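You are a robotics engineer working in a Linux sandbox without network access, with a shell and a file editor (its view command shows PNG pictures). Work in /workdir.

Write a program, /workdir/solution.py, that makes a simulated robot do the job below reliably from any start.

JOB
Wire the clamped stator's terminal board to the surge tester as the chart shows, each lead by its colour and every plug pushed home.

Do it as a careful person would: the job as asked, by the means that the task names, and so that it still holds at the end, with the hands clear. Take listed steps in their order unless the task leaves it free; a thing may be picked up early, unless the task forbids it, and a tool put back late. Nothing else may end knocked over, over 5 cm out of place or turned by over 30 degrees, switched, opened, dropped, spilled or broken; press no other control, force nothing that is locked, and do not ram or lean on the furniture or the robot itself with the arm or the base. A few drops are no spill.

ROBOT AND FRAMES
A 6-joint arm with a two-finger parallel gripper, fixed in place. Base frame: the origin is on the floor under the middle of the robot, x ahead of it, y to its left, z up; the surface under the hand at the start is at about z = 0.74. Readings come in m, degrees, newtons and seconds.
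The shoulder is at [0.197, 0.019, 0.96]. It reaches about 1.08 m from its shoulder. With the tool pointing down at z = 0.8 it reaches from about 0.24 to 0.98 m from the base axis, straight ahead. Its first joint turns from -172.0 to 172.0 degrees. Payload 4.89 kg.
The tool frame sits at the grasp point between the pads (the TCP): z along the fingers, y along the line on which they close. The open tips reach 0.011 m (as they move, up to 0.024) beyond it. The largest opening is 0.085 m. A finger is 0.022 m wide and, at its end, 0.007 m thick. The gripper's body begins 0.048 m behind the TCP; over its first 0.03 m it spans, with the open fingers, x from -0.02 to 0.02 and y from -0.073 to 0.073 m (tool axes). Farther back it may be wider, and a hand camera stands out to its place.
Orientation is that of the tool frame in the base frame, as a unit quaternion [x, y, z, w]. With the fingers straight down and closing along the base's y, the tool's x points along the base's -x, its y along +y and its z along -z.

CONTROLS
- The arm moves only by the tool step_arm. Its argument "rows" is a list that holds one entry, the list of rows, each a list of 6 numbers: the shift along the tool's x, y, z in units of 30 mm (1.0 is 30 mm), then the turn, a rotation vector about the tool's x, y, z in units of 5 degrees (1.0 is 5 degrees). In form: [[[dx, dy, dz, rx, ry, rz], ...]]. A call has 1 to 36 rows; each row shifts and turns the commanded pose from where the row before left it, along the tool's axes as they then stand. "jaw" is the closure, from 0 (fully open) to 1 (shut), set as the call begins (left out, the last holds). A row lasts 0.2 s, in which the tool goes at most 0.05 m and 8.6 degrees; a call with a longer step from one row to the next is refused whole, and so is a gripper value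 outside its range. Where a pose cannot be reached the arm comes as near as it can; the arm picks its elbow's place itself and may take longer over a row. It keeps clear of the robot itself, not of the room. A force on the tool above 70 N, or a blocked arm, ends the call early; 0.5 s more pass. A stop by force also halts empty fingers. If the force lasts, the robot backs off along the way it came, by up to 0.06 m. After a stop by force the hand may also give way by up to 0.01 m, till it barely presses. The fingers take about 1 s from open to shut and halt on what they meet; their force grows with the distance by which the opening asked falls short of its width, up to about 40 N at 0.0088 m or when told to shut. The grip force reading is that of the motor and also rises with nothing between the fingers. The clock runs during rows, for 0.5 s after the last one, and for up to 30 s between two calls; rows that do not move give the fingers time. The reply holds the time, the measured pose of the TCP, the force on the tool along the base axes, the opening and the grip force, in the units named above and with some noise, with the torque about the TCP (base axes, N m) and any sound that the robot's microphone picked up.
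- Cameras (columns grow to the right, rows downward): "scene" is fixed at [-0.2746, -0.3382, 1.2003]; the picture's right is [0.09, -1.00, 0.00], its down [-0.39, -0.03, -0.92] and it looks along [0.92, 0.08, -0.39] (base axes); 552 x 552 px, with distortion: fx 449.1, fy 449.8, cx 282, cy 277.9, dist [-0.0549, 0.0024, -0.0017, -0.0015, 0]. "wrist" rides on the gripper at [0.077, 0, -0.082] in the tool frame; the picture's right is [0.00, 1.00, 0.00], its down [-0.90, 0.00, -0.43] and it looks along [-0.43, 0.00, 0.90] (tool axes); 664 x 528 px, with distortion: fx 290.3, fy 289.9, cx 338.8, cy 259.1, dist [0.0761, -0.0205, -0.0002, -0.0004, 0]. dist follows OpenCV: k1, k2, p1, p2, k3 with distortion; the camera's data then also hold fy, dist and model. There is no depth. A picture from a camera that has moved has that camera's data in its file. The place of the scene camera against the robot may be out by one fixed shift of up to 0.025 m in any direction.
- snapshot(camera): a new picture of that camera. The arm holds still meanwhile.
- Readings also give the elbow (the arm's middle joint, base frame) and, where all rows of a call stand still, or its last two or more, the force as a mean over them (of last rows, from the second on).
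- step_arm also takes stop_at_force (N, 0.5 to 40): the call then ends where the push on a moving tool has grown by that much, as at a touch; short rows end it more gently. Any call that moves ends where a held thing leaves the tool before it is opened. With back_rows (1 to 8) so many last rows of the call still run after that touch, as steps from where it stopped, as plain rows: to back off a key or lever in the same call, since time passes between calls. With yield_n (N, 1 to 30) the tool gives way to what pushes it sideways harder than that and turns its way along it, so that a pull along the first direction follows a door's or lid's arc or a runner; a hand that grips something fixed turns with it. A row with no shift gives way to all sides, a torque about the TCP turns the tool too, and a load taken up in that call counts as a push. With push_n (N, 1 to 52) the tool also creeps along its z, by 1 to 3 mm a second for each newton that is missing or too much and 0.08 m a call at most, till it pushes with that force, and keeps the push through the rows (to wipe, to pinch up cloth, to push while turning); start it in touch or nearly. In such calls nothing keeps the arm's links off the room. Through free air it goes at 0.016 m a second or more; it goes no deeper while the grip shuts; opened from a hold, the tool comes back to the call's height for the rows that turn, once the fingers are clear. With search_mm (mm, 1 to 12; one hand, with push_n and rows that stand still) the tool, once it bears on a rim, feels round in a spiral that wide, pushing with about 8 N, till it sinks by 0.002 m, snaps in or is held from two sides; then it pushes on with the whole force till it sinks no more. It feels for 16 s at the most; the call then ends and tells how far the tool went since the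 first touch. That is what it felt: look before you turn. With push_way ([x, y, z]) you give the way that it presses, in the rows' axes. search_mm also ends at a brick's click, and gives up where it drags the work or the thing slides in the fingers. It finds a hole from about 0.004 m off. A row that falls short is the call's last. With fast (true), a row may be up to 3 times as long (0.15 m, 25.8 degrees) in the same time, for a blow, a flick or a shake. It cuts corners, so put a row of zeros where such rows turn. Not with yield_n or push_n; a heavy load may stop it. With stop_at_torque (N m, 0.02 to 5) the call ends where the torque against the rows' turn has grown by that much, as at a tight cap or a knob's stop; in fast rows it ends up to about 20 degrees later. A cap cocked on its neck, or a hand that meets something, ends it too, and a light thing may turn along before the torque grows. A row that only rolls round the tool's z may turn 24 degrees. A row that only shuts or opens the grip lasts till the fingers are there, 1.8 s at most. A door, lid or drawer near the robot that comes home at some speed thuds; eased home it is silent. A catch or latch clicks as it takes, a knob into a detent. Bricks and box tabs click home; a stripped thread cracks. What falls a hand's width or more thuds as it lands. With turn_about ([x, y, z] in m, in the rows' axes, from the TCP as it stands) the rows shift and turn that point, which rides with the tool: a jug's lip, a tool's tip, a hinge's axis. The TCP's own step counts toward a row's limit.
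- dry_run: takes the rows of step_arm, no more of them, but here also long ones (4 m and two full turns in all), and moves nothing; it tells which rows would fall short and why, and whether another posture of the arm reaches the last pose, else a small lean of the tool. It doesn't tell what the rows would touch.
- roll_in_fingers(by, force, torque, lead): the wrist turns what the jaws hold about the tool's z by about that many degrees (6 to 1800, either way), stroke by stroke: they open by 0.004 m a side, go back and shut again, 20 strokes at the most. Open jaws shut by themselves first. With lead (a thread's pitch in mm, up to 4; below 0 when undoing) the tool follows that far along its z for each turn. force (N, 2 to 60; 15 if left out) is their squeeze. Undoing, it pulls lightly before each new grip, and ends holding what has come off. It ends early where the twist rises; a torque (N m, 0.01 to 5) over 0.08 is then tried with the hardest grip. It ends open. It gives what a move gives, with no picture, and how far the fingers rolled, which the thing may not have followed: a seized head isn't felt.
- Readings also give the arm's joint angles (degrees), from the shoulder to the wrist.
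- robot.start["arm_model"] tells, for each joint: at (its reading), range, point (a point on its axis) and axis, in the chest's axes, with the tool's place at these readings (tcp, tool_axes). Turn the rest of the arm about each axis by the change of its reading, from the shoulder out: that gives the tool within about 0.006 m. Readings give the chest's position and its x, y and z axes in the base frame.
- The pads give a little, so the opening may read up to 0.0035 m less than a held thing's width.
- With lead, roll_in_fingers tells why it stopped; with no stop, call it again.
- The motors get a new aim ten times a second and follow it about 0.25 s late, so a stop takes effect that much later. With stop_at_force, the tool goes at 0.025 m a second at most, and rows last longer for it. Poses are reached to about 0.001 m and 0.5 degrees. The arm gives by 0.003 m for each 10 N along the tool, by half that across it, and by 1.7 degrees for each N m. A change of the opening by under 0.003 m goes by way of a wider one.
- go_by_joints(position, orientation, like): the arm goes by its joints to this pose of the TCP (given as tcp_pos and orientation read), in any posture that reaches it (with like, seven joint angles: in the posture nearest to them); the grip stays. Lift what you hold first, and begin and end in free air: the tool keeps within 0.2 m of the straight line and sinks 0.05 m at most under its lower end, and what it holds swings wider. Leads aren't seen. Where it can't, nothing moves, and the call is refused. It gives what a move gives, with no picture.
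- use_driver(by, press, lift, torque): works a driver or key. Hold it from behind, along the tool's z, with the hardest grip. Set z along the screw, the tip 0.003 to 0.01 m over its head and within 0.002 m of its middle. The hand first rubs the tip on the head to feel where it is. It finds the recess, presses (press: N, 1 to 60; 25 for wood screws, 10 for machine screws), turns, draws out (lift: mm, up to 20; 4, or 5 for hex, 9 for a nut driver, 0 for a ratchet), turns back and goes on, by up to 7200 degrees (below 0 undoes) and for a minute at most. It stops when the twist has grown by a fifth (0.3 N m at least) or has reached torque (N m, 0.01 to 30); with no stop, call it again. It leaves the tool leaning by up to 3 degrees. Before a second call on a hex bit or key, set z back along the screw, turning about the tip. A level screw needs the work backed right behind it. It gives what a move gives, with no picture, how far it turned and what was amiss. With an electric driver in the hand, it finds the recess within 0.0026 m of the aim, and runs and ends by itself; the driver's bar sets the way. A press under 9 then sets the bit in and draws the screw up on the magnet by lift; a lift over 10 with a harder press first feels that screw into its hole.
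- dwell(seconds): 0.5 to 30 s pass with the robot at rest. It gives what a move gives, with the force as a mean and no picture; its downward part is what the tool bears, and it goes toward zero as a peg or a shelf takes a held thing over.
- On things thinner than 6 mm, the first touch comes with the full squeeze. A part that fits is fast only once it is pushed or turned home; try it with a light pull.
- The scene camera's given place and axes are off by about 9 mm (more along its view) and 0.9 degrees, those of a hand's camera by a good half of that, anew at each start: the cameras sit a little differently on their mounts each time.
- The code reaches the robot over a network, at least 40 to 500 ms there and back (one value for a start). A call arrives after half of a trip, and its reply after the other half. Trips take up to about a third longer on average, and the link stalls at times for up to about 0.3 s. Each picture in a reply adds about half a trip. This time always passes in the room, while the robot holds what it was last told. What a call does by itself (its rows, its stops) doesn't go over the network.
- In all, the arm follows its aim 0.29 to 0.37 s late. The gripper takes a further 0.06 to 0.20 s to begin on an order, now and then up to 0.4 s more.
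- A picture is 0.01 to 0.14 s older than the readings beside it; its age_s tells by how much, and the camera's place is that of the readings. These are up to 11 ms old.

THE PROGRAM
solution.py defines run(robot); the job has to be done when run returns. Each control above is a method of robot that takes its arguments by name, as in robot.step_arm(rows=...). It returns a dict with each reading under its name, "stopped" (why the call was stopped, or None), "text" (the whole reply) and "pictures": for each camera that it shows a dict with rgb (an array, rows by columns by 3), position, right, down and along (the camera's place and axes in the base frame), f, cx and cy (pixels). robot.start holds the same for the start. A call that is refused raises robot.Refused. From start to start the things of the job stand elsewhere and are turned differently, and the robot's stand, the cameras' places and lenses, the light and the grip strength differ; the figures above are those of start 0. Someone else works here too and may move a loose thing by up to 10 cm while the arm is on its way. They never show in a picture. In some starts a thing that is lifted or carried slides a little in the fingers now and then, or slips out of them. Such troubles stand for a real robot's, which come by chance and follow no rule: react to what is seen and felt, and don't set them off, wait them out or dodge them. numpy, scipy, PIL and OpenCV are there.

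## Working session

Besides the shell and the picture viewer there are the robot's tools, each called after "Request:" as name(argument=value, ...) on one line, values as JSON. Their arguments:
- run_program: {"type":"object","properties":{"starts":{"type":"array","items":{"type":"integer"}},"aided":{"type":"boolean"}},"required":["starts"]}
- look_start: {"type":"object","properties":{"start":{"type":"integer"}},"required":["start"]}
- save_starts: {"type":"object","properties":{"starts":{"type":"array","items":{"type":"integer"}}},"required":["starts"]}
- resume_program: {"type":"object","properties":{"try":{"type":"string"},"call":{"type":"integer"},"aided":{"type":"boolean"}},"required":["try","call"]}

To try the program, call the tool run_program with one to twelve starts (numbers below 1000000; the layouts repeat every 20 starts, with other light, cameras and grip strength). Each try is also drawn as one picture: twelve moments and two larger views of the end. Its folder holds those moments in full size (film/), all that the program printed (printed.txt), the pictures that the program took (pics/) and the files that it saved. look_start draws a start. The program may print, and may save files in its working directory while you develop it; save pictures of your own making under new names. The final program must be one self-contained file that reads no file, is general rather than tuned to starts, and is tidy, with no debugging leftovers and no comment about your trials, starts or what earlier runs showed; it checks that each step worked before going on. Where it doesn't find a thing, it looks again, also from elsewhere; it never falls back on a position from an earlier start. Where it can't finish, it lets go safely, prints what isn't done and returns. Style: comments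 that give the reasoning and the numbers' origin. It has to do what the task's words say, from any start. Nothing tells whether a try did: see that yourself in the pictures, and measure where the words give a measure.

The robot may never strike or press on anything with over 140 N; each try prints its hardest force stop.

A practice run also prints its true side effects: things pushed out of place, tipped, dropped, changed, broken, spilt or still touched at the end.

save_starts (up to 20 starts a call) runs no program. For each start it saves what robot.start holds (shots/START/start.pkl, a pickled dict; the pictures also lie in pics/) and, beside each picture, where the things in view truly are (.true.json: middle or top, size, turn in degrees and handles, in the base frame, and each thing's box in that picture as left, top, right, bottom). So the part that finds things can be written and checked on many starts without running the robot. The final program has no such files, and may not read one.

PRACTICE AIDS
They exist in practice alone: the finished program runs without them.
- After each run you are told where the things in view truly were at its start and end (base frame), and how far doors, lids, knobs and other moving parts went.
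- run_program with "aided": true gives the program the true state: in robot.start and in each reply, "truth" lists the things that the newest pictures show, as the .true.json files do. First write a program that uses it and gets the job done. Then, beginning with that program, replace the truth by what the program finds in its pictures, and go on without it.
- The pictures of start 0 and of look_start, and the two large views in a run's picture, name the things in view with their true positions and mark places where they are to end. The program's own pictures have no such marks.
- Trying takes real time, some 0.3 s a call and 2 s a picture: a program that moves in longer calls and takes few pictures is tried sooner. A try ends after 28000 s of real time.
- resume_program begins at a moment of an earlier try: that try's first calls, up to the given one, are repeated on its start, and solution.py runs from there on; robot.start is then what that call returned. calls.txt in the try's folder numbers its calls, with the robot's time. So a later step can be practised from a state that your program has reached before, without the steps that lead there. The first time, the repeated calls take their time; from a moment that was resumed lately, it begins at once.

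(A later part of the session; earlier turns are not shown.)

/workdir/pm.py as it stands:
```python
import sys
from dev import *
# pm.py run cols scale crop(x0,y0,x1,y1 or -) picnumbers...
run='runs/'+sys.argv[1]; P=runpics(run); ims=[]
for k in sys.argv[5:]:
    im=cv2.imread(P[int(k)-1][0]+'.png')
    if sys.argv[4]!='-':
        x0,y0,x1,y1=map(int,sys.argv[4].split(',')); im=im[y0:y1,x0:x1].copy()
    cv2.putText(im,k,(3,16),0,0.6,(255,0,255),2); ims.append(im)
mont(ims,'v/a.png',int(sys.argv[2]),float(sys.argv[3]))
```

Request:
run_program(starts=[280,281,289,292,293,294,296,297,298,299,283,291])

```text
start 280: the program ran to its end; ended at 1240 s after 422 calls; force stops 0; side effects: none; picture: runs/034_start280/film.png
truly, at the start (base frame, m): red test lead middle [0.843, -0.057, 0.743]; red plug middle [0.945, -0.153, 0.747], turned -141.0 degrees; red plug middle [0.915, -0.177, 0.747], turned -141.0 degrees; yellow test lead middle [0.428, -0.403, 0.743]; yellow plug middle [0.515, -0.515, 0.747], turned -155.0 degrees; yellow plug middle [0.48, -0.531, 0.747], turned -155.0 degrees; blue test lead middle [0.74, 0.011, 0.743]; blue plug middle [0.798, -0.117, 0.747], turned -164.0 degrees; blue plug middle [0.761, -0.128, 0.747], turned -164.0 degrees; black test lead middle [0.409, -0.513, 0.745]; black plug middle [0.493, -0.624, 0.747], turned -154.0 degrees; black plug middle [0.458, -0.642, 0.747], turned -154.0 degrees; white test lead middle [0.833, 0.153, 0.743]; white plug middle [0.9, 0.029, 0.747], turned -159.0 degrees; white plug middle [0.864, 0.016, 0.747], turned -159.0 degrees; green test lead middle [0.258, -0.487, 0.743]
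truly, at the end (base frame, m): red test lead middle [0.684, -0.231, 0.831]; red plug middle [0.564, -0.308, 0.793], turned -141.0 degrees; red plug middle [0.658, -0.139, 0.793], turned 99.0 degrees; yellow test lead middle [0.551, -0.291, 0.817]; yellow plug middle [0.532, -0.339, 0.793], turned -49.0 degrees; yellow plug middle [0.627, -0.17, 0.793], turned -66.0 degrees; blue test lead middle [0.622, -0.298, 0.823]; blue plug middle [0.501, -0.37, 0.793], turned 126.0 degrees; blue plug middle [0.596, -0.202, 0.793], turned 97.0 degrees; black test lead middle [0.606, -0.325, 0.844]; black plug middle [0.527, -0.271, 0.793], turned -1.0 degrees; black plug middle [0.664, -0.207, 0.793], turned -45.0 degrees; white test lead middle [0.547, -0.207, 0.802]; white plug middle [0.496, -0.302, 0.793], turned 129.0 degrees; white plug middle [0.633, -0.238, 0.793], turned 122.0 degrees; green test lead middle [0.559, -0.225, 0.834]
Trying again: the plug has slid in the fingers

start 281: the program ran to its end; ended at 4210 s after 1700 calls; force stops 0; side effects: surge lead red b is still touched; surge lead red is still touched; picture: runs/034_start281/film.png
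truly, at the start (base frame, m): red test lead middle [0.848, 0.123, 0.743]; red plug middle [0.965, 0.046, 0.747], turned -131.0 degrees; red plug middle [0.94, 0.017, 0.747], turned -131.0 degrees; yellow test lead middle [0.477, -0.312, 0.743]; yellow plug middle [0.595, -0.388, 0.747], turned -131.0 degrees; yellow plug middle [0.57, -0.417, 0.747], turned -131.0 degrees; blue test lead middle [0.874, 0.012, 0.743]; blue plug middle [0.992, -0.064, 0.747], turned -131.0 degrees; blue plug middle [0.967, -0.093, 0.747], turned -131.0 degrees; black test lead middle [0.389, -0.41, 0.746]; black plug middle [0.446, -0.537, 0.748], turned 19.0 degrees; black plug middle [0.398, -0.547, 0.748], turned 2.0 degrees; white test lead middle [1.034, 0.107, 0.743]; white plug middle [1.117, -0.006, 0.747], turned -152.0 degrees; white plug middle [1.083, -0.024, 0.747], turned -152.0 degrees; green test lead middle [0.372, -0.436, 0.747]
truly, at the end (base frame, m): red test lead middle [0.634, 0.067, 0.773]; red plug middle [0.76, 0.116, 0.748], turned -123.0 degrees; red plug middle [0.586, -0.014, 0.774], turned 43.0 degrees; yellow test lead middle [0.477, -0.312, 0.743]; yellow plug middle [0.595, -0.388, 0.747], turned -131.0 degrees; yellow plug middle [0.57, -0.417, 0.747], turned -131.0 degrees; blue test lead middle [0.761, 0.083, 0.745]; blue plug middle [0.807, 0.219, 0.748], turned -55.0 degrees; blue plug middle [0.893, 0.091, 0.747], turned -131.0 degrees; black test lead middle [0.389, -0.41, 0.746]; black plug middle [0.446, -0.537, 0.748], turned 19.0 degrees; black plug middle [0.398, -0.547, 0.748], turned 2.0 degrees; white test lead middle [0.774, 0.05, 0.758]; white plug middle [0.898, 0.061, 0.749], turned -46.0 degrees; white plug middle [0.808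, 0.015, 0.75], turned 133.0 degrees; green test lead middle [0.372, -0.436, 0.747]
Trying again: the plug did not go into its socket
Trying again: the plug did not go into its socket
Trying again: the plug did not go into its socket
Trying again: the plug did not go into its socket
Trying again: the plug did not go into its socket
Trying again: the fingers did not get down beside the plug
Trying again: the plug did not go into its socket
Trying again: the fingers did not get down beside the plug
Trying again: the plug did not go into its socket
Trying again: the plug did not go into its socket
Trying again: the plug is not where it was seen
Trying again: the plug has slid in the fingers
Trying again: the plug did not go into its socket
Trying again: the hand was stopped on its way: stopped in row 15: the force on the tool changed by as much as was asked; the commanded pose now lies on the row's line, as far along as the tool got
Trying again: the plug did not go into its socket
Trying again: the plug did not go into its socket
Trying again: the plug did not go into its socket
Trying again: the plug did not go into its socket
Trying again: the fingers did not get down beside the plug
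Trying again: the plug did not go into its socket
Trying again: the fingers did not get down beside the plug
Trying again: the plug has slid in the fingers
Trying again: the plug did not go into its socket
Trying again: the fingers did not get down beside the plug
Trying again: the plug did not go into its socket
Trying again: the plug did not go into its socket
Trying again: the plug slipped out of the fingers
Trying again: the plug did not go into its socket
Trying again: the plug has slid in the fingers
Trying again: the plug did not go into its socket
Trying again: the plug did not go into its socket
DEV TIME LIMIT

start 289: the program ran to its end; ended at 1060 s after 389 calls; force stops 0; side effects: none; picture: runs/034_start289/film.png
truly, at the start (base frame, m): red test lead middle [0.684, 0.123, 0.743]; red plug middle [0.734, -0.008, 0.747], turned -167.0 degrees; red plug middle [0.697, -0.017, 0.747], turned -167.0 degrees; yellow test lead middle [0.225, -0.298, 0.743]; yellow plug middle [0.333, -0.387, 0.747], turned -137.0 degrees; yellow plug middle [0.305, -0.413, 0.747], turned -137.0 degrees; blue test lead middle [0.624, -0.029, 0.743]; blue plug middle [0.723, -0.128, 0.747], turned -143.0 degrees; blue plug middle [0.692, -0.151, 0.747], turned -143.0 degrees; black test lead middle [0.072, -0.533, 0.743]; black plug middle [0.211, -0.551, 0.747], turned -105.0 degrees; black plug middle [0.201, -0.588, 0.747], turned -105.0 degrees; white test lead middle [0.825, 0.178, 0.743]; white plug middle [0.873, 0.046, 0.747], turned -168.0 degrees; white plug middle [0.836, 0.038, 0.747], turned -168.0 degrees; green test lead middle [0.122, -0.363, 0.743]
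truly, at the end (base frame, m): red test lead middle [0.583, -0.197, 0.835]; red plug middle [0.458, -0.272, 0.793], turned 117.0 degrees; red plug middle [0.552, -0.104, 0.793], turned 84.0 degrees; yellow test lead middle [0.439, -0.198, 0.81]; yellow plug middle [0.426, -0.303, 0.793], turned 59.0 degrees; yellow plug middle [0.521, -0.135, 0.793], turned 22.0 degrees; blue test lead middle [0.396, -0.222, 0.796]; blue plug middle [0.49, -0.166, 0.793], turned 99.0 degrees; blue plug middle [0.395, -0.335, 0.793], turned -8.0 degrees; black test lead middle [0.499, -0.287, 0.845]; black plug middle [0.421, -0.236, 0.793], turned -7.0 degrees; black plug middle [0.558, -0.172, 0.793], turned 6.0 degrees; white test lead middle [0.44, -0.169, 0.794]; white plug middle [0.39, -0.267, 0.793], turned 127.0 degrees; white plug middle [0.527, -0.203, 0.793], turned 124.0 degrees; green test lead middle [0.451, -0.178, 0.818]

start 292: the program ran to its end; ended at 959 s after 338 calls; force stops 0; side effects: none; picture: runs/034_start292/film.png
truly, at the start (base frame, m): red test lead middle [0.716, 0.126, 0.743]; red plug middle [0.831, 0.045, 0.747], turned -133.0 degrees; red plug middle [0.805, 0.017, 0.748], turned -132.0 degrees; yellow test lead middle [0.311, -0.312, 0.745]; yellow plug middle [0.44, -0.368, 0.747], turned -120.0 degrees; yellow plug middle [0.42, -0.4, 0.747], turned -119.0 degrees; blue test lead middle [0.805, -0.01, 0.743]; blue plug middle [0.878, -0.13, 0.747], turned -157.0 degrees; blue plug middle [0.843, -0.145, 0.747], turned -157.0 degrees; black test lead middle [0.167, -0.476, 0.743]; black plug middle [0.307, -0.485, 0.747], turned -102.0 degrees; black plug middle [0.299, -0.523, 0.747], turned -102.0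 degrees; white test lead middle [0.846, 0.055, 0.743]; white plug middle [0.953, -0.001, 0.747], turned -97.0 degrees; white plug middle [0.949, -0.039, 0.747], turned -97.0 degrees; green test lead middle [0.322, -0.335, 0.743]
truly, at the end (base frame, m): red test lead middle [0.69, -0.171, 0.833]; red plug middle [0.564, -0.237, 0.793], turned 126.0 degrees; red plug middle [0.658, -0.069, 0.793], turned 98.0 degrees; yellow test lead middle [0.52, -0.175, 0.806]; yellow plug middle [0.532, -0.268, 0.793], turned 23.0 degrees; yellow plug middle [0.627, -0.1, 0.793], turned 0.0 degrees; blue test lead middle [0.62, -0.223, 0.835]; blue plug middle [0.502, -0.299, 0.793], turned 127.0 degrees; blue plug middle [0.596, -0.131, 0.793], turned 96.0 degrees; black test lead middle [0.6, -0.25, 0.849]; black plug middle [0.527, -0.2, 0.793], turned -5.0 degrees; black plug middle [0.664, -0.137, 0.793], turned -112.0 degrees; white test lead middle [0.55, -0.147, 0.8]; white plug middle [0.496, -0.231, 0.793], turned -98.0 degrees; white plug middle [0.633, -0.168, 0.793], turned 114.0 degrees; green test lead middle [0.561, -0.157, 0.816]
Trying again: the plug slipped out of the fingers

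start 293: the program ran to its end; ended at 1223 s after 427 calls; force stops 0; side effects: none; picture: runs/034_start293/film.png
truly, at the start (base frame, m): red test lead middle [0.404, 0.484, 0.743]; red plug middle [0.539, 0.522, 0.747], turned -82.0 degrees; red plug middle [0.544, 0.484, 0.747], turned -82.0 degrees; yellow test lead middle [0.357, -0.012, 0.743]; yellow plug middle [0.495, -0.033, 0.747], turned -107.0 degrees; yellow plug middle [0.484, -0.07, 0.747], turned -107.0 degrees; blue test lead middle [0.467, 0.384, 0.743]; blue plug middle [0.599, 0.424, 0.747], turned -75.0 degrees; blue plug middle [0.608, 0.387, 0.747], turned -75.0 degrees; black test lead middle [0.323, -0.286, 0.743]; black plug middle [0.456, -0.242, 0.747], turned -80.0 degrees; black plug middle [0.463, -0.279, 0.747], turned -80.0 degrees; white test lead middle [0.446, 0.574, 0.743]; white plug middle [0.585, 0.595, 0.747], turned -89.0 degrees; white plug middle [0.585, 0.556, 0.747], turned -89.0 degrees; green test lead middle [0.453, -0.09, 0.743]
truly, at the end (base frame, m): red test lead middle [0.497, 0.271, 0.832]; red plug middle [0.466, 0.131, 0.793], turned -97.0 degrees; red plug middle [0.414, 0.317, 0.793], turned 140.0 degrees; yellow test lead middle [0.406, 0.17, 0.804]; yellow plug middle [0.466, 0.087, 0.793], turned 103.0 degrees; yellow plug middle [0.414, 0.273, 0.793], turned 137.0 degrees; blue test lead middle [0.471, 0.185, 0.799]; blue plug middle [0.414, 0.229, 0.793], turned 142.0 degrees; blue plug middle [0.466, 0.043, 0.793], turned 107.0 degrees; black test lead middle [0.502, 0.154, 0.841]; black plug middle [0.466, 0.273, 0.793], turned -91.0 degrees; black plug middle [0.414, 0.131, 0.793], turned 37.0 degrees;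 white test lead middle [0.388, 0.189, 0.794]; white plug middle [0.414, 0.087, 0.793], turned -166.0 degrees; white plug middle [0.466, 0.229, 0.793], turned 169.0 degrees; green test lead middle [0.416, 0.195, 0.812]
Trying again: the plug slipped out of the fingers
Trying again: the fingers did not get down beside the plug
Trying again: the plug has slid in the fingers

start 294: the program ran to its end; ended at 1316 s after 414 calls; force stops 0; side effects: none; picture: runs/034_start294/film.png
truly, at the start (base frame, m): red test lead middle [0.351, 0.711, 0.746]; red plug middle [0.491, 0.734, 0.747], turned -86.0 degrees; red plug middle [0.487, 0.692, 0.748], turned -88.0 degrees; yellow test lead middle [0.334, 0.176, 0.743]; yellow plug middle [0.474, 0.177, 0.747], turned -97.0 degrees; yellow plug middle [0.469, 0.139, 0.747], turned -97.0 degrees; blue test lead middle [0.377, 0.66, 0.745]; blue plug middle [0.515, 0.644, 0.747], turned -101.0 degrees; blue plug middle [0.507, 0.611, 0.747], turned -103.0 degrees; black test lead middle [0.353, 0.024, 0.744]; black plug middle [0.48, -0.035, 0.748], turned -124.0 degrees; black plug middle [0.459, -0.068, 0.748], turned -123.0 degrees; white test lead middle [0.407, 0.752, 0.744]; white plug middle [0.507, 0.85, 0.747], turned -55.0 degrees; white plug middle [0.531, 0.821, 0.747], turned -53.0 degrees; green test lead middle [0.391, -0.021, 0.744]
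truly, at the end (base frame, m): red test lead middle [0.384, 0.409, 0.797]; red plug middle [0.414, 0.517, 0.793], turned 144.0 degrees; red plug middle [0.466, 0.331, 0.793], turned 132.0 degrees; yellow test lead middle [0.517, 0.384, 0.837]; yellow plug middle [0.414, 0.473, 0.793], turned 138.0 degrees; yellow plug middle [0.466, 0.287, 0.793], turned 72.0 degrees; blue test lead middle [0.384, 0.344, 0.798]; blue plug middle [0.466, 0.243, 0.793], turned 153.0 degrees; blue plug middle [0.414, 0.429, 0.793], turned 128.0 degrees; black test lead middle [0.511, 0.35, 0.844]; black plug middle [0.414, 0.331, 0.793], turned 54.0 degrees; black plug middle [0.466, 0.473, 0.793], turned 49.0 degrees; white test lead middle [0.401, 0.432, 0.809]; white plug middle [0.414, 0.287, 0.793], turned 64.0 degrees; white plug middle [0.466, 0.429, 0.793], turned -16.0 degrees; green test lead middle [0.441, 0.376, 0.83]
Trying again: the plug is not where it was seen
Trying again: the plug slipped out of the fingers

start 296: the program ran to its end; ended at 1014 s after 316 calls; force stops 0; side effects: none; picture: runs/034_start296/film.png
truly, at the start (base frame, m): red test lead middle [0.688, -0.219, 0.743]; red plug middle [0.807, -0.291, 0.747], turned -129.0 degrees; red plug middle [0.784, -0.321, 0.747], turned -129.0 degrees; yellow test lead middle [0.183, -0.534, 0.743]; yellow plug middle [0.314, -0.582, 0.747], turned -118.0 degrees; yellow plug middle [0.299, -0.615, 0.748], turned -118.0 degrees; blue test lead middle [0.629, -0.264, 0.743]; blue plug middle [0.736, -0.354, 0.747], turned -138.0 degrees; blue plug middle [0.708, -0.38, 0.747], turned -138.0 degrees; black test lead middle [0.278, -0.688, 0.743]; black plug middle [0.332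, -0.818, 0.747], turned -165.0 degrees; black plug middle [0.295, -0.828, 0.747], turned -165.0 degrees; white test lead middle [0.699, -0.025, 0.743]; white plug middle [0.809, -0.113, 0.747], turned -136.0 degrees; white plug middle [0.781, -0.139, 0.747], turned -136.0 degrees; green test lead middle [0.257, -0.606, 0.745]
truly, at the end (base frame, m): red test lead middle [0.418, -0.336, 0.835]; red plug middle [0.422, -0.449, 0.793], turned -158.0 degrees; red plug middle [0.517, -0.281, 0.793], turned -15.0 degrees; yellow test lead middle [0.374, -0.365, 0.799]; yellow plug middle [0.391, -0.48, 0.793], turned -5.0 degrees; yellow plug middle [0.486, -0.312, 0.793], turned -12.0 degrees; blue test lead middle [0.485, -0.438, 0.834]; blue plug middle [0.455, -0.343, 0.793], turned 98.0 degrees; blue plug middle [0.36, -0.511, 0.793], turned -3.0 degrees; black test lead middle [0.433, -0.333, 0.831]; black plug middle [0.385, -0.412, 0.793], turned -12.0 degrees; black plug middle [0.523, -0.349, 0.793], turned -110.0 degrees; white test lead middle [0.484, -0.462, 0.843]; white plug middle [0.354, -0.443, 0.793], turned 94.0 degrees; white plug middle [0.491, -0.38, 0.793], turned 54.0 degrees; green test lead middle [0.421, -0.372, 0.799]

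start 297: the program ran to its end; ended at 1166 s after 403 calls; force stops 0; side effects: none; picture: runs/034_start297/film.png
truly, at the start (base frame, m): red test lead middle [0.658, -0.42, 0.743]; red plug middle [0.68, -0.558, 0.747], turned -178.0 degrees; red plug middle [0.642, -0.559, 0.747], turned -178.0 degrees; yellow test lead middle [0.146, -0.359, 0.743]; yellow plug middle [0.099, -0.493, 0.747], turned 144.0 degrees; yellow plug middle [0.067, -0.471, 0.747], turned 144.0 degrees; blue test lead middle [0.609, -0.316, 0.743]; blue plug middle [0.604, -0.456, 0.747], turned 170.0 degrees; blue plug middle [0.566, -0.45, 0.747], turned 170.0 degrees; black test lead middle [-0.069, -0.452, 0.743]; black plug middle [-0.067, -0.592, 0.747], turned 173.0 degrees; black plug middle [-0.105, -0.588, 0.747], turned 173.0 degrees; white test lead middle [0.768, -0.45, 0.743]; white plug middle [0.788, -0.589, 0.747], turned -179.0 degrees; white plug middle [0.75, -0.589, 0.747], turned -179.0 degrees; green test lead middle [0.038, -0.465, 0.743]
truly, at the end (base frame, m): red test lead middle [0.42, -0.498, 0.835]; red plug middle [0.281, -0.466, 0.793], turned 179.0 degrees; red plug middle [0.467, -0.414, 0.793], turned 53.0 degrees; yellow test lead middle [0.312, -0.38, 0.82]; yellow plug middle [0.423, -0.414, 0.793], turned 114.0 degrees; yellow plug middle [0.237, -0.466, 0.793], turned -14.0 degrees; blue test lead middle [0.284, -0.378, 0.8]; blue plug middle [0.193, -0.466, 0.793], turned 44.0 degrees; blue plug middle [0.379, -0.414, 0.793], turned 51.0 degrees; black test lead middle [0.302, -0.508, 0.844]; black plug middle [0.281, -0.414, 0.793], turned -57.0 degrees; black plug middle [0.423, -0.466, 0.793], turned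 -62.0 degrees; white test lead middle [0.335, -0.384, 0.794]; white plug middle [0.237, -0.414, 0.793], turned 68.0 degrees; white plug middle [0.379, -0.466, 0.793], turned 73.0 degrees; green test lead middle [0.335, -0.406, 0.827]
Trying again: the fingers closed to 11.8 mm, not on what they were meant for alone
Trying again: the fingers closed to 2.6 mm, not on what they were meant for alone

start 298: the program ran to its end; ended at 1016 s after 357 calls; force stops 0; side effects: none; picture: runs/034_start298/film.png
truly, at the start (base frame, m): red test lead middle [0.721, 0.154, 0.744]; red plug middle [0.768, 0.021, 0.747], turned -165.0 degrees; red plug middle [0.712, 0.013, 0.748], turned -178.0 degrees; yellow test lead middle [0.344, -0.256, 0.754]; yellow plug middle [0.418, -0.368, 0.747], turned 36.0 degrees; yellow plug middle [0.387, -0.389, 0.747], turned 19.0 degrees; blue test lead middle [0.697, 0.058, 0.743]; blue plug middle [0.772, -0.06, 0.747], turned -157.0 degrees; blue plug middle [0.737, -0.075, 0.747], turned -157.0 degrees; black test lead middle [0.184, -0.436, 0.743]; black plug middle [0.276, -0.542, 0.747], turned -147.0 degrees; black plug middle [0.244, -0.563, 0.747], turned -147.0 degrees; white test lead middle [0.777, 0.179, 0.744]; white plug middle [0.887, 0.097, 0.747], turned -136.0 degrees; white plug middle [0.866, 0.068, 0.747], turned -138.0 degrees; green test lead middle [0.235, -0.29, 0.743]
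truly, at the end (base frame, m): red test lead middle [0.5, -0.126, 0.803]; red plug middle [0.588, -0.069, 0.793], turned 100.0 degrees; red plug middle [0.493, -0.237, 0.793], turned -2.0 degrees; yellow test lead middle [0.48, -0.162, 0.812]; yellow plug middle [0.556, -0.099, 0.793], turned -161.0 degrees; yellow plug middle [0.462, -0.268, 0.793], turned -114.0 degrees; blue test lead middle [0.551, -0.226, 0.823]; blue plug middle [0.431, -0.299, 0.793], turned 147.0 degrees; blue plug middle [0.525, -0.131, 0.793], turned 98.0 degrees; black test lead middle [0.528, -0.248, 0.849]; black plug middle [0.456, -0.2, 0.793], turned 2.0 degrees; black plug middle [0.593, -0.136, 0.793], turned -135.0 degrees; white test lead middle [0.477, -0.136, 0.795]; white plug middle [0.425, -0.231, 0.793], turned 137.0 degrees; white plug middle [0.562, -0.168, 0.793], turned 109.0 degrees; green test lead middle [0.483, -0.146, 0.827]
Trying again: the plug slipped out of the fingers

start 299: the program ran to its end; ended at 1271 s after 401 calls; force stops 0; side effects: none; picture: runs/034_start299/film.png
truly, at the start (base frame, m): red test lead middle [0.975, -0.016, 0.743]; red plug middle [1.048, -0.136, 0.747], turned -156.0 degrees; red plug middle [1.013, -0.151, 0.747], turned -156.0 degrees; yellow test lead middle [0.513, -0.332, 0.743]; yellow plug middle [0.593, -0.449, 0.747], turned -172.0 degrees; yellow plug middle [0.555, -0.454, 0.747], turned -172.0 degrees; blue test lead middle [0.71, 0.074, 0.743]; blue plug middle [0.839, 0.02, 0.747], turned -121.0 degrees; blue plug middle [0.819, -0.013, 0.747], turned -121.0 degrees; black test lead middle [0.287, -0.342, 0.743]; black plug middle [0.384, -0.443, 0.747], turned -144.0 degrees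; black plug middle [0.353, -0.466, 0.747], turned -144.0 degrees; white test lead middle [1.055, 0.14, 0.743]; white plug middle [1.104, 0.009, 0.747], turned -167.0 degrees; white plug middle [1.066, 0.0, 0.747], turned -167.0 degrees; green test lead middle [0.408, -0.431, 0.743]
truly, at the end (base frame, m): red test lead middle [0.755, -0.161, 0.833]; red plug middle [0.634, -0.237, 0.793], turned -129.0 degrees; red plug middle [0.729, -0.069, 0.793], turned 94.0 degrees; yellow test lead middle [0.702, -0.231, 0.834]; yellow plug middle [0.603, -0.268, 0.793], turned 28.0 degrees; yellow plug middle [0.698, -0.1, 0.793], turned 21.0 degrees; blue test lead middle [0.575, -0.173, 0.798]; blue plug middle [0.572, -0.299, 0.793], turned 123.0 degrees; blue plug middle [0.667, -0.131, 0.793], turned 97.0 degrees; black test lead middle [0.671, -0.249, 0.85]; black plug middle [0.597, -0.2, 0.793], turned -7.0 degrees; black plug middle [0.735, -0.137, 0.793], turned -116.0 degrees; white test lead middle [0.618, -0.135, 0.796]; white plug middle [0.566, -0.231, 0.793], turned 132.0 degrees; white plug middle [0.704, -0.168, 0.793], turned 116.0 degrees; green test lead middle [0.638, -0.166, 0.821]
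Trying again: the fingers closed to 2.8 mm, not on what they were meant for alone
Trying again: the fingers closed to 6.9 mm, not on what they were meant for alone
Trying again: the fingers closed to 6.9 mm, not on what they were meant for alone

start 283: the program ran to its end; ended at 1000 s after 374 calls; force stops 0; side effects: none; picture: runs/034_start283/film.png
truly, at the start (base frame, m): red test lead middle [0.782, 0.053, 0.743]; red plug middle [0.895, -0.032, 0.747], turned -129.0 degrees; red plug middle [0.869, -0.055, 0.747], turned -137.0 degrees; yellow test lead middle [0.445, -0.423, 0.743]; blue test lead middle [0.811, -0.057, 0.743]; blue plug middle [0.92, -0.145, 0.747], turned -135.0 degrees; blue plug middle [0.892, -0.171, 0.747], turned -137.0 degrees; black test lead middle [0.256, -0.55, 0.743]; black plug middle [0.384, -0.608, 0.747], turned -123.0 degrees; black plug middle [0.363, -0.64, 0.747], turned -122.0 degrees; white test lead middle [0.942, 0.161, 0.743]; white plug middle [1.011, 0.039, 0.747], turned -158.0 degrees; white plug middle [0.975, 0.025, 0.747], turned -158.0 degrees; green test lead middle [0.299, -0.383, 0.743]; green plug middle [0.412, -0.466, 0.747], turned -134.0 degrees; green plug middle [0.385, -0.493, 0.747], turned -134.0 degrees
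truly, at the end (base frame, m): red test lead middle [0.722, -0.196, 0.834]; red plug middle [0.599, -0.272, 0.793], turned -163.0 degrees; red plug middle [0.694, -0.104, 0.793], turned 94.0 degrees; yellow test lead middle [0.567, -0.201, 0.8]; yellow plug middle [0.663, -0.135, 0.793], turned 114.0 degrees; yellow plug middle [0.568, -0.303, 0.793], turned 40.0 degrees; blue test lead middle [0.655, -0.263, 0.828]; blue plug middle [0.537, -0.335, 0.793], turned 128.0 degrees; blue plug middle [0.631, -0.166, 0.793], turned 103.0 degrees; black test lead middle [0.642, -0.286, 0.848]; black plug middle [0.562, -0.236, 0.793], turned -4.0 degrees; black plug middle [0.7, -0.172, 0.793], turned -109.0 degrees; white test lead middle [0.588, -0.172, 0.792]; white plug middle [0.531, -0.267, 0.793], turned 130.0 degrees; white plug middle [0.668, -0.203, 0.793], turned 118.0 degrees; green test lead middle [0.592, -0.186, 0.82]
Trying again: the plug slipped out of the fingers

start 291: the program ran to its end; ended at 1288 s after 416 calls; force stops 0; side effects: none; picture: runs/034_start291/film.png
truly, at the start (base frame, m): red test lead middle [0.713, 0.145, 0.743]; red plug middle [0.833, 0.078, 0.747], turned -129.0 degrees; red plug middle [0.816, 0.048, 0.747], turned -133.0 degrees; yellow test lead middle [0.409, -0.281, 0.743]; blue test lead middle [0.646, 0.091, 0.745]; blue plug middle [0.745, -0.009, 0.747], turned 44.0 degrees; blue plug middle [0.71, -0.027, 0.747], turned 27.0 degrees; black test lead middle [0.393, -0.482, 0.743]; black plug middle [0.464, -0.596, 0.747], turned -153.0 degrees; white test lead middle [0.931, 0.044, 0.743]; white plug middle [1.048, -0.031, 0.747], turned -127.0 degrees; white plug middle [1.025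, -0.062, 0.747], turned -127.0 degrees; green test lead middle [0.388, -0.379, 0.743]; green plug middle [0.486, -0.483, 0.747], turned -156.0 degrees; green plug middle [0.451, -0.498, 0.747], turned -156.0 degrees
truly, at the end (base frame, m): red test lead middle [0.685, -0.158, 0.832]; red plug middle [0.564, -0.237, 0.793], turned -138.0 degrees; red plug middle [0.658, -0.069, 0.793], turned 96.0 degrees; yellow test lead middle [0.526, -0.191, 0.817]; yellow plug middle [0.533, -0.268, 0.793], turned 22.0 degrees; yellow plug middle [0.627, -0.099, 0.793], turned -113.0 degrees; blue test lead middle [0.506, -0.176, 0.793]; blue plug middle [0.501, -0.299, 0.793], turned -8.0 degrees; blue plug middle [0.596, -0.131, 0.793], turned -91.0 degrees; black test lead middle [0.606, -0.254, 0.841]; black plug middle [0.527, -0.2, 0.793], turned -4.0 degrees; black plug middle [0.664, -0.136, 0.793], turned -6.0 degrees; white test lead middle [0.56, -0.139, 0.797]; white plug middle [0.496, -0.231, 0.793], turned 85.0 degrees; white plug middle [0.633, -0.168, 0.793], turned 43.0 degrees; green test lead middle [0.56, -0.151, 0.828]
Trying again: the fingers closed to 15.7 mm, not on what they were meant for alone
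```

```bash
cd /workdir; head -50 runs/034_start281/notes.txt | cut -c1-260; grep survey runs/033_start261/notes.txt; python3 pm.py 034_start281 3 0.75 - 1 2 3 4 5 6; cat src/c_sockets.py src/d_bench.py
```

```text
[4 p1 t13.6] units 0 3 0
[6 p2 t17.6] units 2 3 0
[12 p5 t28.0] survey 24 0.042 [ 0.0047  0.0069 -0.0003 -0.0105  0.      0.0019] [array([ 0.7506, -0.0797,  0.7761, -0.7833]), array([ 0.6194, -0.2114,  0.7763, -0.783 ])]
[14 p6 t31.6] chart [['green', 'black', 'white', 'red', 'yellow', 'blue'], ['red', 'yellow', 'blue', 'black', 'white', 'green']] ['red', 'yellow', 'blue', 'black', 'white', 'green']
[20 p9 t46.1] seen red 1.00 3.0, red 1.00 3.4, blu 1.00 3.6, blu 0.97 2.5, whi 1.00 3.7, whi 0.97 4.2, []
[22 p10 t51.9] == blue 5 connect 2 0
[22 p10 t51.9] plan -1 30.0 50.0 [0.1752 0.2404 0.0074]
[24 p11 t57.4] near 1.0 [ 0.3624 -0.677   0.2831] 0.014
[27 p11 t64.1] grip 0.0149 [-0.36 -0.16  3.93]
[27 p11 t64.1] lift False False
[31 p13 t72.6] held [ 0.0009 -0.      0.0386] [0.4965 0.     0.868 ] 0.0 -0.7 -2.8
[34 p13 t78.9]   ~ stopped in row 5: the force on the tool changed by as much a []
[34 p13 t78.9] in [0. 0. 0.] [-0.7162 -0.2319 19.077 ] [-0.4  0.1  0.2]
[35 p13 t80.4]   ~ stopped in row 4: the force on the tool changed by as much a []
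[35 p13 t80.4] in [0.996  0.0894 0.    ] [-0.4162 -1.1319 19.177 ] [-0.4 -0.5  0.1]
[36 p13 t81.9]   ~ stopped in row 4: the force on the tool changed by as much a []
[36 p13 t81.9] in [1.494  0.1341 0.    ] [ 2.0838  0.2681 18.977 ] [ 0.3 -0.4  0.3]
[41 p15 t88.2] held [ 0.0009 -0.0028  0.0386] [0.4965 0.     0.868 ] -1.1459 -0.4 -3.0
[44 p15 t95.1]   ~ stopped in row 5: the force on the tool changed by as much a []
[44 p15 t95.1] in [0. 0. 0.] [ 0.6433  0.5956 19.077 ] [0.2 0.4 0.4]
[45 p15 t96.7]   ~ stopped in row 5: the force on the tool changed by as much a []
[45 p15 t96.7] in [-0.9053 -0.4247  0.    ] [-1.4567  1.8956 19.077 ] [ 0.  -1.   1.5]
[46 p15 t98.2]   ~ stopped in row 4: the force on the tool changed by as much a []
[46 p15 t98.2] in [-0.9053 -0.4247  0.    ] [-1.2567  0.9956 18.877 ] [-0.6  0.4  0.2]
[51 p17 t104.5] held [ 0.0009 -0.003   0.0386] [0.4965 0.     0.868 ] -1.7189 -0.1 -2.8
[54 p17 t111.7]   ~ stopped in row 5: the force on the tool changed by as much a []
[54 p17 t111.7] in [0. 0. 0.] [-0.3151  0.2507 18.977 ] [-0.3 -0.4  0.5]
[55 p17 t113.2]   ~ stopped in row 4: the force on the tool changed by as much a []
[55 p17 t113.2] in [1.0583 1.0631 0.    ] [ 1.8849  1.5507 19.077 ] [-0.2  0.9  0.8]
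[56 p17 t114.9]   ~ stopped in row 5: the force on the tool changed by as much a []
[56 p17 t114.9] in [-0.7039 -1.4158 -0.    ] [-0.2151 -0.7493 19.177 ] [-0.1 -0.1 -0.3]
[61 p19 t121.2] held [ 0.0009 -0.0028  0.0386] [0.4965 0.     0.868 ] -0.573 -0.7 -2.6
[64 p19 t127.5]   ~ stopped in row 5: the force on the tool changed by as much a []
[64 p19 t127.5] in [0. 0. 0.] [ 0.9432 -0.3082 19.077 ] [ 0.  -0.4  0.9]
[65 p19 t129.2]   ~ stopped in row 5: the force on the tool changed by as much a []
[65 p19 t129.2] in [-1.0599 -0.356   0.    ] [-2.7568  0.4918 19.277 ] [0.3 0.5 0.1]
[66 p19 t130.7]   ~ stopped in row 4: the force on the tool changed by as much a []
[66 p19 t130.7] in [-0.7055 -0.7087  0.    ] [-1.5568  0.9918 19.177 ] [0.4 0.3 0.1]
[69 p19 t159.4] trouble the plug did not go into its socket
[70 p19 t162.2]   ~ stopped in row 10: the force on the tool changed by as much  []
[74 p20 t168.2] seen red 1.00 3.4, red 0.88 3.6, blu 1.00 10.1, blu 1.00 5.8, whi 1.00 4.1, whi 0.97 3.9, []
[74 p20 t168.2] == red 3 connect 2 0
[74 p20 t168.2] plan 1 40.0 50.0 [0.0751 0.3373 0.0072]
[79 p21 t190.2] near 1.0 [ 0.1965 -0.4321  0.4622] 0.0046
[82 p21 t197.0] grip 0.0151 [-0.28  0.14  3.96]
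[82 p21 t197.0] lift False False
[86 p23 t205.1] held [ 0.0059 -0.      0.0392] [ 0.6387 -0.      0.7694] 0.0 -0.4 -2.6
[89 p23 t211.6]   ~ stopped in row 5: the force on the tool changed by as much a []
[89 p23 t211.6] in [0. 0. 0.] [ 0.5648  0.0061 20.1294] [-0.4 -0.9  1.1]
[90 p23 t213.0]   ~ stopped in row 4: the force on the tool changed by as much a []
[10 p4 t24.0] survey 48 0.1017 [-0.0007  0.0028 -0.0129  0.0116  0.      0.0119] [array([ 0.7511, -0.0834,  0.781 , -0.7875]), array([ 0.6192, -0.2148,  0.7808, -0.7868])]

# ---------------------------------------------------------------- sockets

ROW_PITCH, COLUMN_PITCH, RING_RADIUS = 0.052, 0.044, 0.013   # by triangulation; both panels have the same grid
# Socket places on a panel as (away from the reader, to the reader's left), in reading order.
GRID = np.array([[r * ROW_PITCH, c * COLUMN_PITCH] for r in (0.5, -0.5) for c in (1, 0, -1)])


def grid_points(panel):
    """The six sockets of a panel given as (x, y, z, yaw)."""
    away, left = heading(panel[3]), heading(panel[3] + np.pi / 2)
    return panel[:3] + GRID[:, :1] * away + GRID[:, 1:] * left


def ring_centre(view, point, reach=0.003):
    """Pixel of the middle of the socket ring within `reach` of `point`, or None.

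    The rim is the steepest change along each of 48 spokes; three in four must fit one circle to within 0.5 mm."""
    image = view.rgb.astype(np.float32)
    angles = np.linspace(0, 2 * np.pi, 48, endpoint=False)
    spokes = np.c_[np.cos(angles), np.sin(angles), np.zeros(48)]
    centre = np.array(point, float)
    for span in (reach + 0.001, 0.002):
        radii = RING_RADIUS + np.arange(-span, span + 1e-9, 0.0002)
        uv = view.project(centre + spokes[:, None] * radii[None, :, None])
        if not view.inside(uv).all():
            return None
        slope = np.linalg.norm(np.gradient(cv2.GaussianBlur(sample(image, uv), (0, 0), sigmaX=1.5, sigmaY=0.01), axis=1), axis=2)
        weight = np.maximum(slope - 0.5 * slope.max(1, keepdims=True), 0) + 1e-9
        weight *= np.abs(radii[None] - radii[slope.argmax(1)][:, None]) < 0.0012
        found = (weight * radii).sum(1) / weight.sum(1)
        A = np.c_[spokes[:, :2], np.ones(48)]
        w = np.ones(48)
        for _ in range(8):
            fit = np.linalg.lstsq(A * w[:, None], found * w, rcond=None)[0]
            miss = A @ fit - found
            w = 1 / np.sqrt(1 + (miss / 0.0003) ** 2)
        centre[:2] += fit[:2]
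    if np.mean(np.abs(miss) < 0.0005) < 0.75 or abs(fit[2] - RING_RADIUS) > 0.0012:
        return None
    return view.project(centre)


def best_window(views, panel):
    """The panel moved by whole rows and columns to where most of its six rings are seen."""
    away, left = heading(panel[3]) * ROW_PITCH, heading(panel[3] + np.pi / 2) * COLUMN_PITCH
    seen = np.array([[sum(ring_centre(view, panel[:3] + away * row + left * column, 0.006) is not None for view in views)
                      for column in range(-2, 3)] for row in (-1.5, -0.5, 0.5, 1.5)])
    row, column = max(product(range(3), repeat=2), key=lambda corner: seen[corner[0]:, corner[1]:][:2, :3].sum())
    return np.r_[panel[:3] + away * (row - 1) + left * (column - 1), panel[3]]


def calibrate(sightings, panels):
    """Fit the hand camera's mount and both panels to sightings (view, panel, socket, pixel); also gives the miss in pixels."""
    views = list({id(s[0]): s[0] for s in sightings}.values())
    groups = [(v, np.array([s[1] * 6 + s[2] for s in sightings if s[0] is v]),
               np.array([s[3] for s in sightings if s[0] is v])) for v in views]

    def misses(x):
        points = np.vstack([grid_points(x[6:10]), grid_points(x[10:14])])
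        out = []
        for view, index, pixels in groups:
            view.set_mount(x[:6])
            out.append((view.project(points[index]) - pixels).ravel())
        # The mount is out by some 5 mm and half a degree; this only steadies what the views leave open.
        return np.concatenate(out + [x[:3] / 0.02, x[3:6] / 0.035])

    fit = least_squares(misses, np.r_[np.zeros(6), panels[0], panels[1]], loss="soft_l1", f_scale=0.5, x_scale=0.01)
    rest = misses(fit.x)[:-6]
    return fit.x[:6], [fit.x[6:10], fit.x[10:14]], float(np.sqrt(np.mean(rest ** 2)))


def disc_kernel(inner, outer, cell):
    n = int(outer / cell) + 1
    r = np.hypot(*np.mgrid[-n:n + 1, -n:n + 1]) * cell
    kernel = ((r >= inner) & (r <= outer)).astype(np.float32)
    return kernel / kernel.sum()


def find_panels(view, z, base):
    """Likely places (x, y, z, yaw) of the stator board and of the tester, best first: grids of six discs at height z."""
    cell = 0.002
    xs, ys = np.arange(-0.7, 1.0, cell), np.arange(-1.0, 1.0, cell)
    plane = np.dstack([*np.meshgrid(xs, ys, indexing="ij"), np.full((len(xs), len(ys)), z)])
    uv = view.project(plane)
    top = np.log(sample(view.rgb.astype(np.float32), uv) + 12)
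    # Colour counts double against brightness, since glare and shade change the brightness most.
    top += top - top.mean(2, keepdims=True)
    disc, around = disc_kernel(0.004, 0.010, cell), disc_kernel(0.015, 0.018, cell)
    mean = cv2.filter2D(top, -1, disc)
    spread = np.sqrt(np.maximum(cv2.filter2D(top * top, -1, disc) - mean * mean, 0).sum(2))
    # A socket is an even disc that differs from the panel round it.
    response = (np.linalg.norm(mean - cv2.filter2D(top, -1, around), axis=2) - 1.5 * spread) * view.inside(uv, 8)
    peaks = (response > 0.08) & (response == cv2.dilate(response, np.ones((11, 11))))
    spots, tints = plane[peaks][:, :2], mean[peaks]
    tints -= tints.mean(1, keepdims=True)
    found = {"board": [], "tester": []}
    gaps = np.linalg.norm(spots[:, None] - spots[None], axis=2)
    # Every two discs that could be the ends of a row are tried as such.
    for i, j in zip(*np.nonzero(np.abs(gaps / (2 * COLUMN_PITCH) - 1) < 0.07)):
        yaw = bearing(spots[i] - spots[j]) - np.pi / 2
        # The labels are printed for a reader on the robot's side of the bench.
        if heading(yaw)[:2] @ (spots[i] - base[:2]) < 0:
            continue
        for row in (-0.5, 0.5):
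            panel = np.r_[(spots[i] + spots[j]) / 2 + heading(yaw)[:2] * row * ROW_PITCH, z, yaw]
            offsets = np.linalg.norm(grid_points(panel)[:, None, :2] - spots[None], axis=2)
            hit = offsets.min(1) < 0.005
            if hit.sum() < 5:
                continue
            colours = tints[offsets.argmin(1)[hit]]
            if colours.std(0).max() > 0.45:   # rings in the leads' colours
                found["tester"].append((hit.sum() - 100 * offsets.min(1)[hit].mean(), panel))
            elif np.median(colours[:, 0] - colours[:, 2]) > 0.4:   # six brass rings
                found["board"].append((hit.sum() - 100 * offsets.min(1)[hit].mean(), panel))
    return [[panel for _, panel in sorted(found[k], key=lambda f: -f[0])] for k in ("board", "tester")]


def side_by_side(boards, testers):
    """The first board and tester that face the same way within a lead's span of each other, or None."""
    for board in boards:
        for tester in testers:
            apart = board[:3] - tester[:3]
            if abs(wrap(board[3] - tester[3])) < 0.2 and abs(apart @ heading(board[3])) < 0.04 and 0.14 < np.linalg.norm(apart) < 0.3:
                return [board, tester]
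    return None

# ---------------------------------------------------------------- the bench

TABLE = 0.74            # the given height of the table, used until the panels have been measured
PANEL_HEIGHT = 0.0405   # of both socket panels over the table, by triangulation and by touch


class Bench:
    """The fixed things, in a frame between the two panels: u away from the reader, v to the left, h over the table."""

    def __init__(self, panels):
        self.sockets = np.vstack([grid_points(p) for p in panels])
        self.yaw = bearing(heading(panels[0][3]) + heading(panels[1][3]))
        self.away, self.left = heading(self.yaw), heading(self.yaw + np.pi / 2)
        self.table = self.sockets[:, 2].mean() - PANEL_HEIGHT
        self.origin = np.r_[self.sockets[:, :2].mean(0), self.table]
        self.frame = np.array([self.away, self.left, UP])
        (bu, bv, _), (tu, tv, _) = (self.local(p[:3]) for p in panels)
        # Outlines (u from, u to, v from, v to, top) as triangulated from the hand camera, in metres from each panel.
        self.boxes = np.array([
            (bu - 0.062, bu + 0.062, bv - 0.079, bv + 0.079, PANEL_HEIGHT),   # terminal board
            (bu - 0.070, bu + 0.200, bv - 0.086, bv + 0.086, 0.007),          # its base plate
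            (bu + 0.060, bu + 0.180, bv - 0.048, bv + 0.048, 0.098),          # stator and its tails
            (bu + 0.115, bu + 0.150, bv - 0.075, bv + 0.075, 0.090),          # clamps
            (tu - 0.062, tu + 0.062, tv - 0.079, tv + 0.079, PANEL_HEIGHT),   # tester's panel
            (tu + 0.060, tu + 0.182, tv - 0.079, tv + 0.079, 0.093),          # tester's housing
            (tu + 0.200, tu + 0.260, tv - 0.192, tv - 0.050, 0.008),          # its mains cord
            (tu + 0.250, tu + 0.292, tv - 0.237, tv - 0.192, 0.022),          # and the box that this runs to
            *[(0.245 + 0.5 * h, 0.5, -0.25, 0.23, h + 0.06) for h in np.arange(0, 0.3, 0.06)]])   # leaning chart

    def local(self, points):
        return (np.asarray(points) - self.origin) @ self.frame.T

    def at(self, u, v, h=0.0):
        return self.origin + np.array([u, v, h]) @ self.frame

    def room(self, points, boxes=None):
        """Distance from points to the nearest fixed thing on the table."""
        boxes = self.boxes if boxes is None else boxes
        p = self.local(points)[..., None, :]
        du = np.maximum(boxes[:, 0] - p[..., 0], p[..., 0] - boxes[:, 1])
        dv = np.maximum(boxes[:, 2] - p[..., 1], p[..., 1] - boxes[:, 3])
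        gaps = np.stack([du, dv, p[..., 2] - boxes[:, 4]], -1)
        return (np.linalg.norm(np.maximum(gaps, 0), axis=-1) + np.minimum(gaps.max(-1), 0)).min(-1)

    def hides(self, eye, points):
        """Whether a fixed thing stands between the eye and each point."""
        eye, way = self.local(eye), self.local(points) - self.local(eye)
        way[np.abs(way) < 1e-9] = 1e-9
        hidden = np.zeros(way.shape[:-1], bool)
        for u0, u1, v0, v1, top in self.boxes:
            a, b = ((np.array(corner) - eye) / way for corner in ((u0, v0, -1), (u1, v1, top)))
            hidden |= np.minimum(a, b).max(-1) < np.minimum(np.maximum(a, b).min(-1), 1)
        return hidden
```

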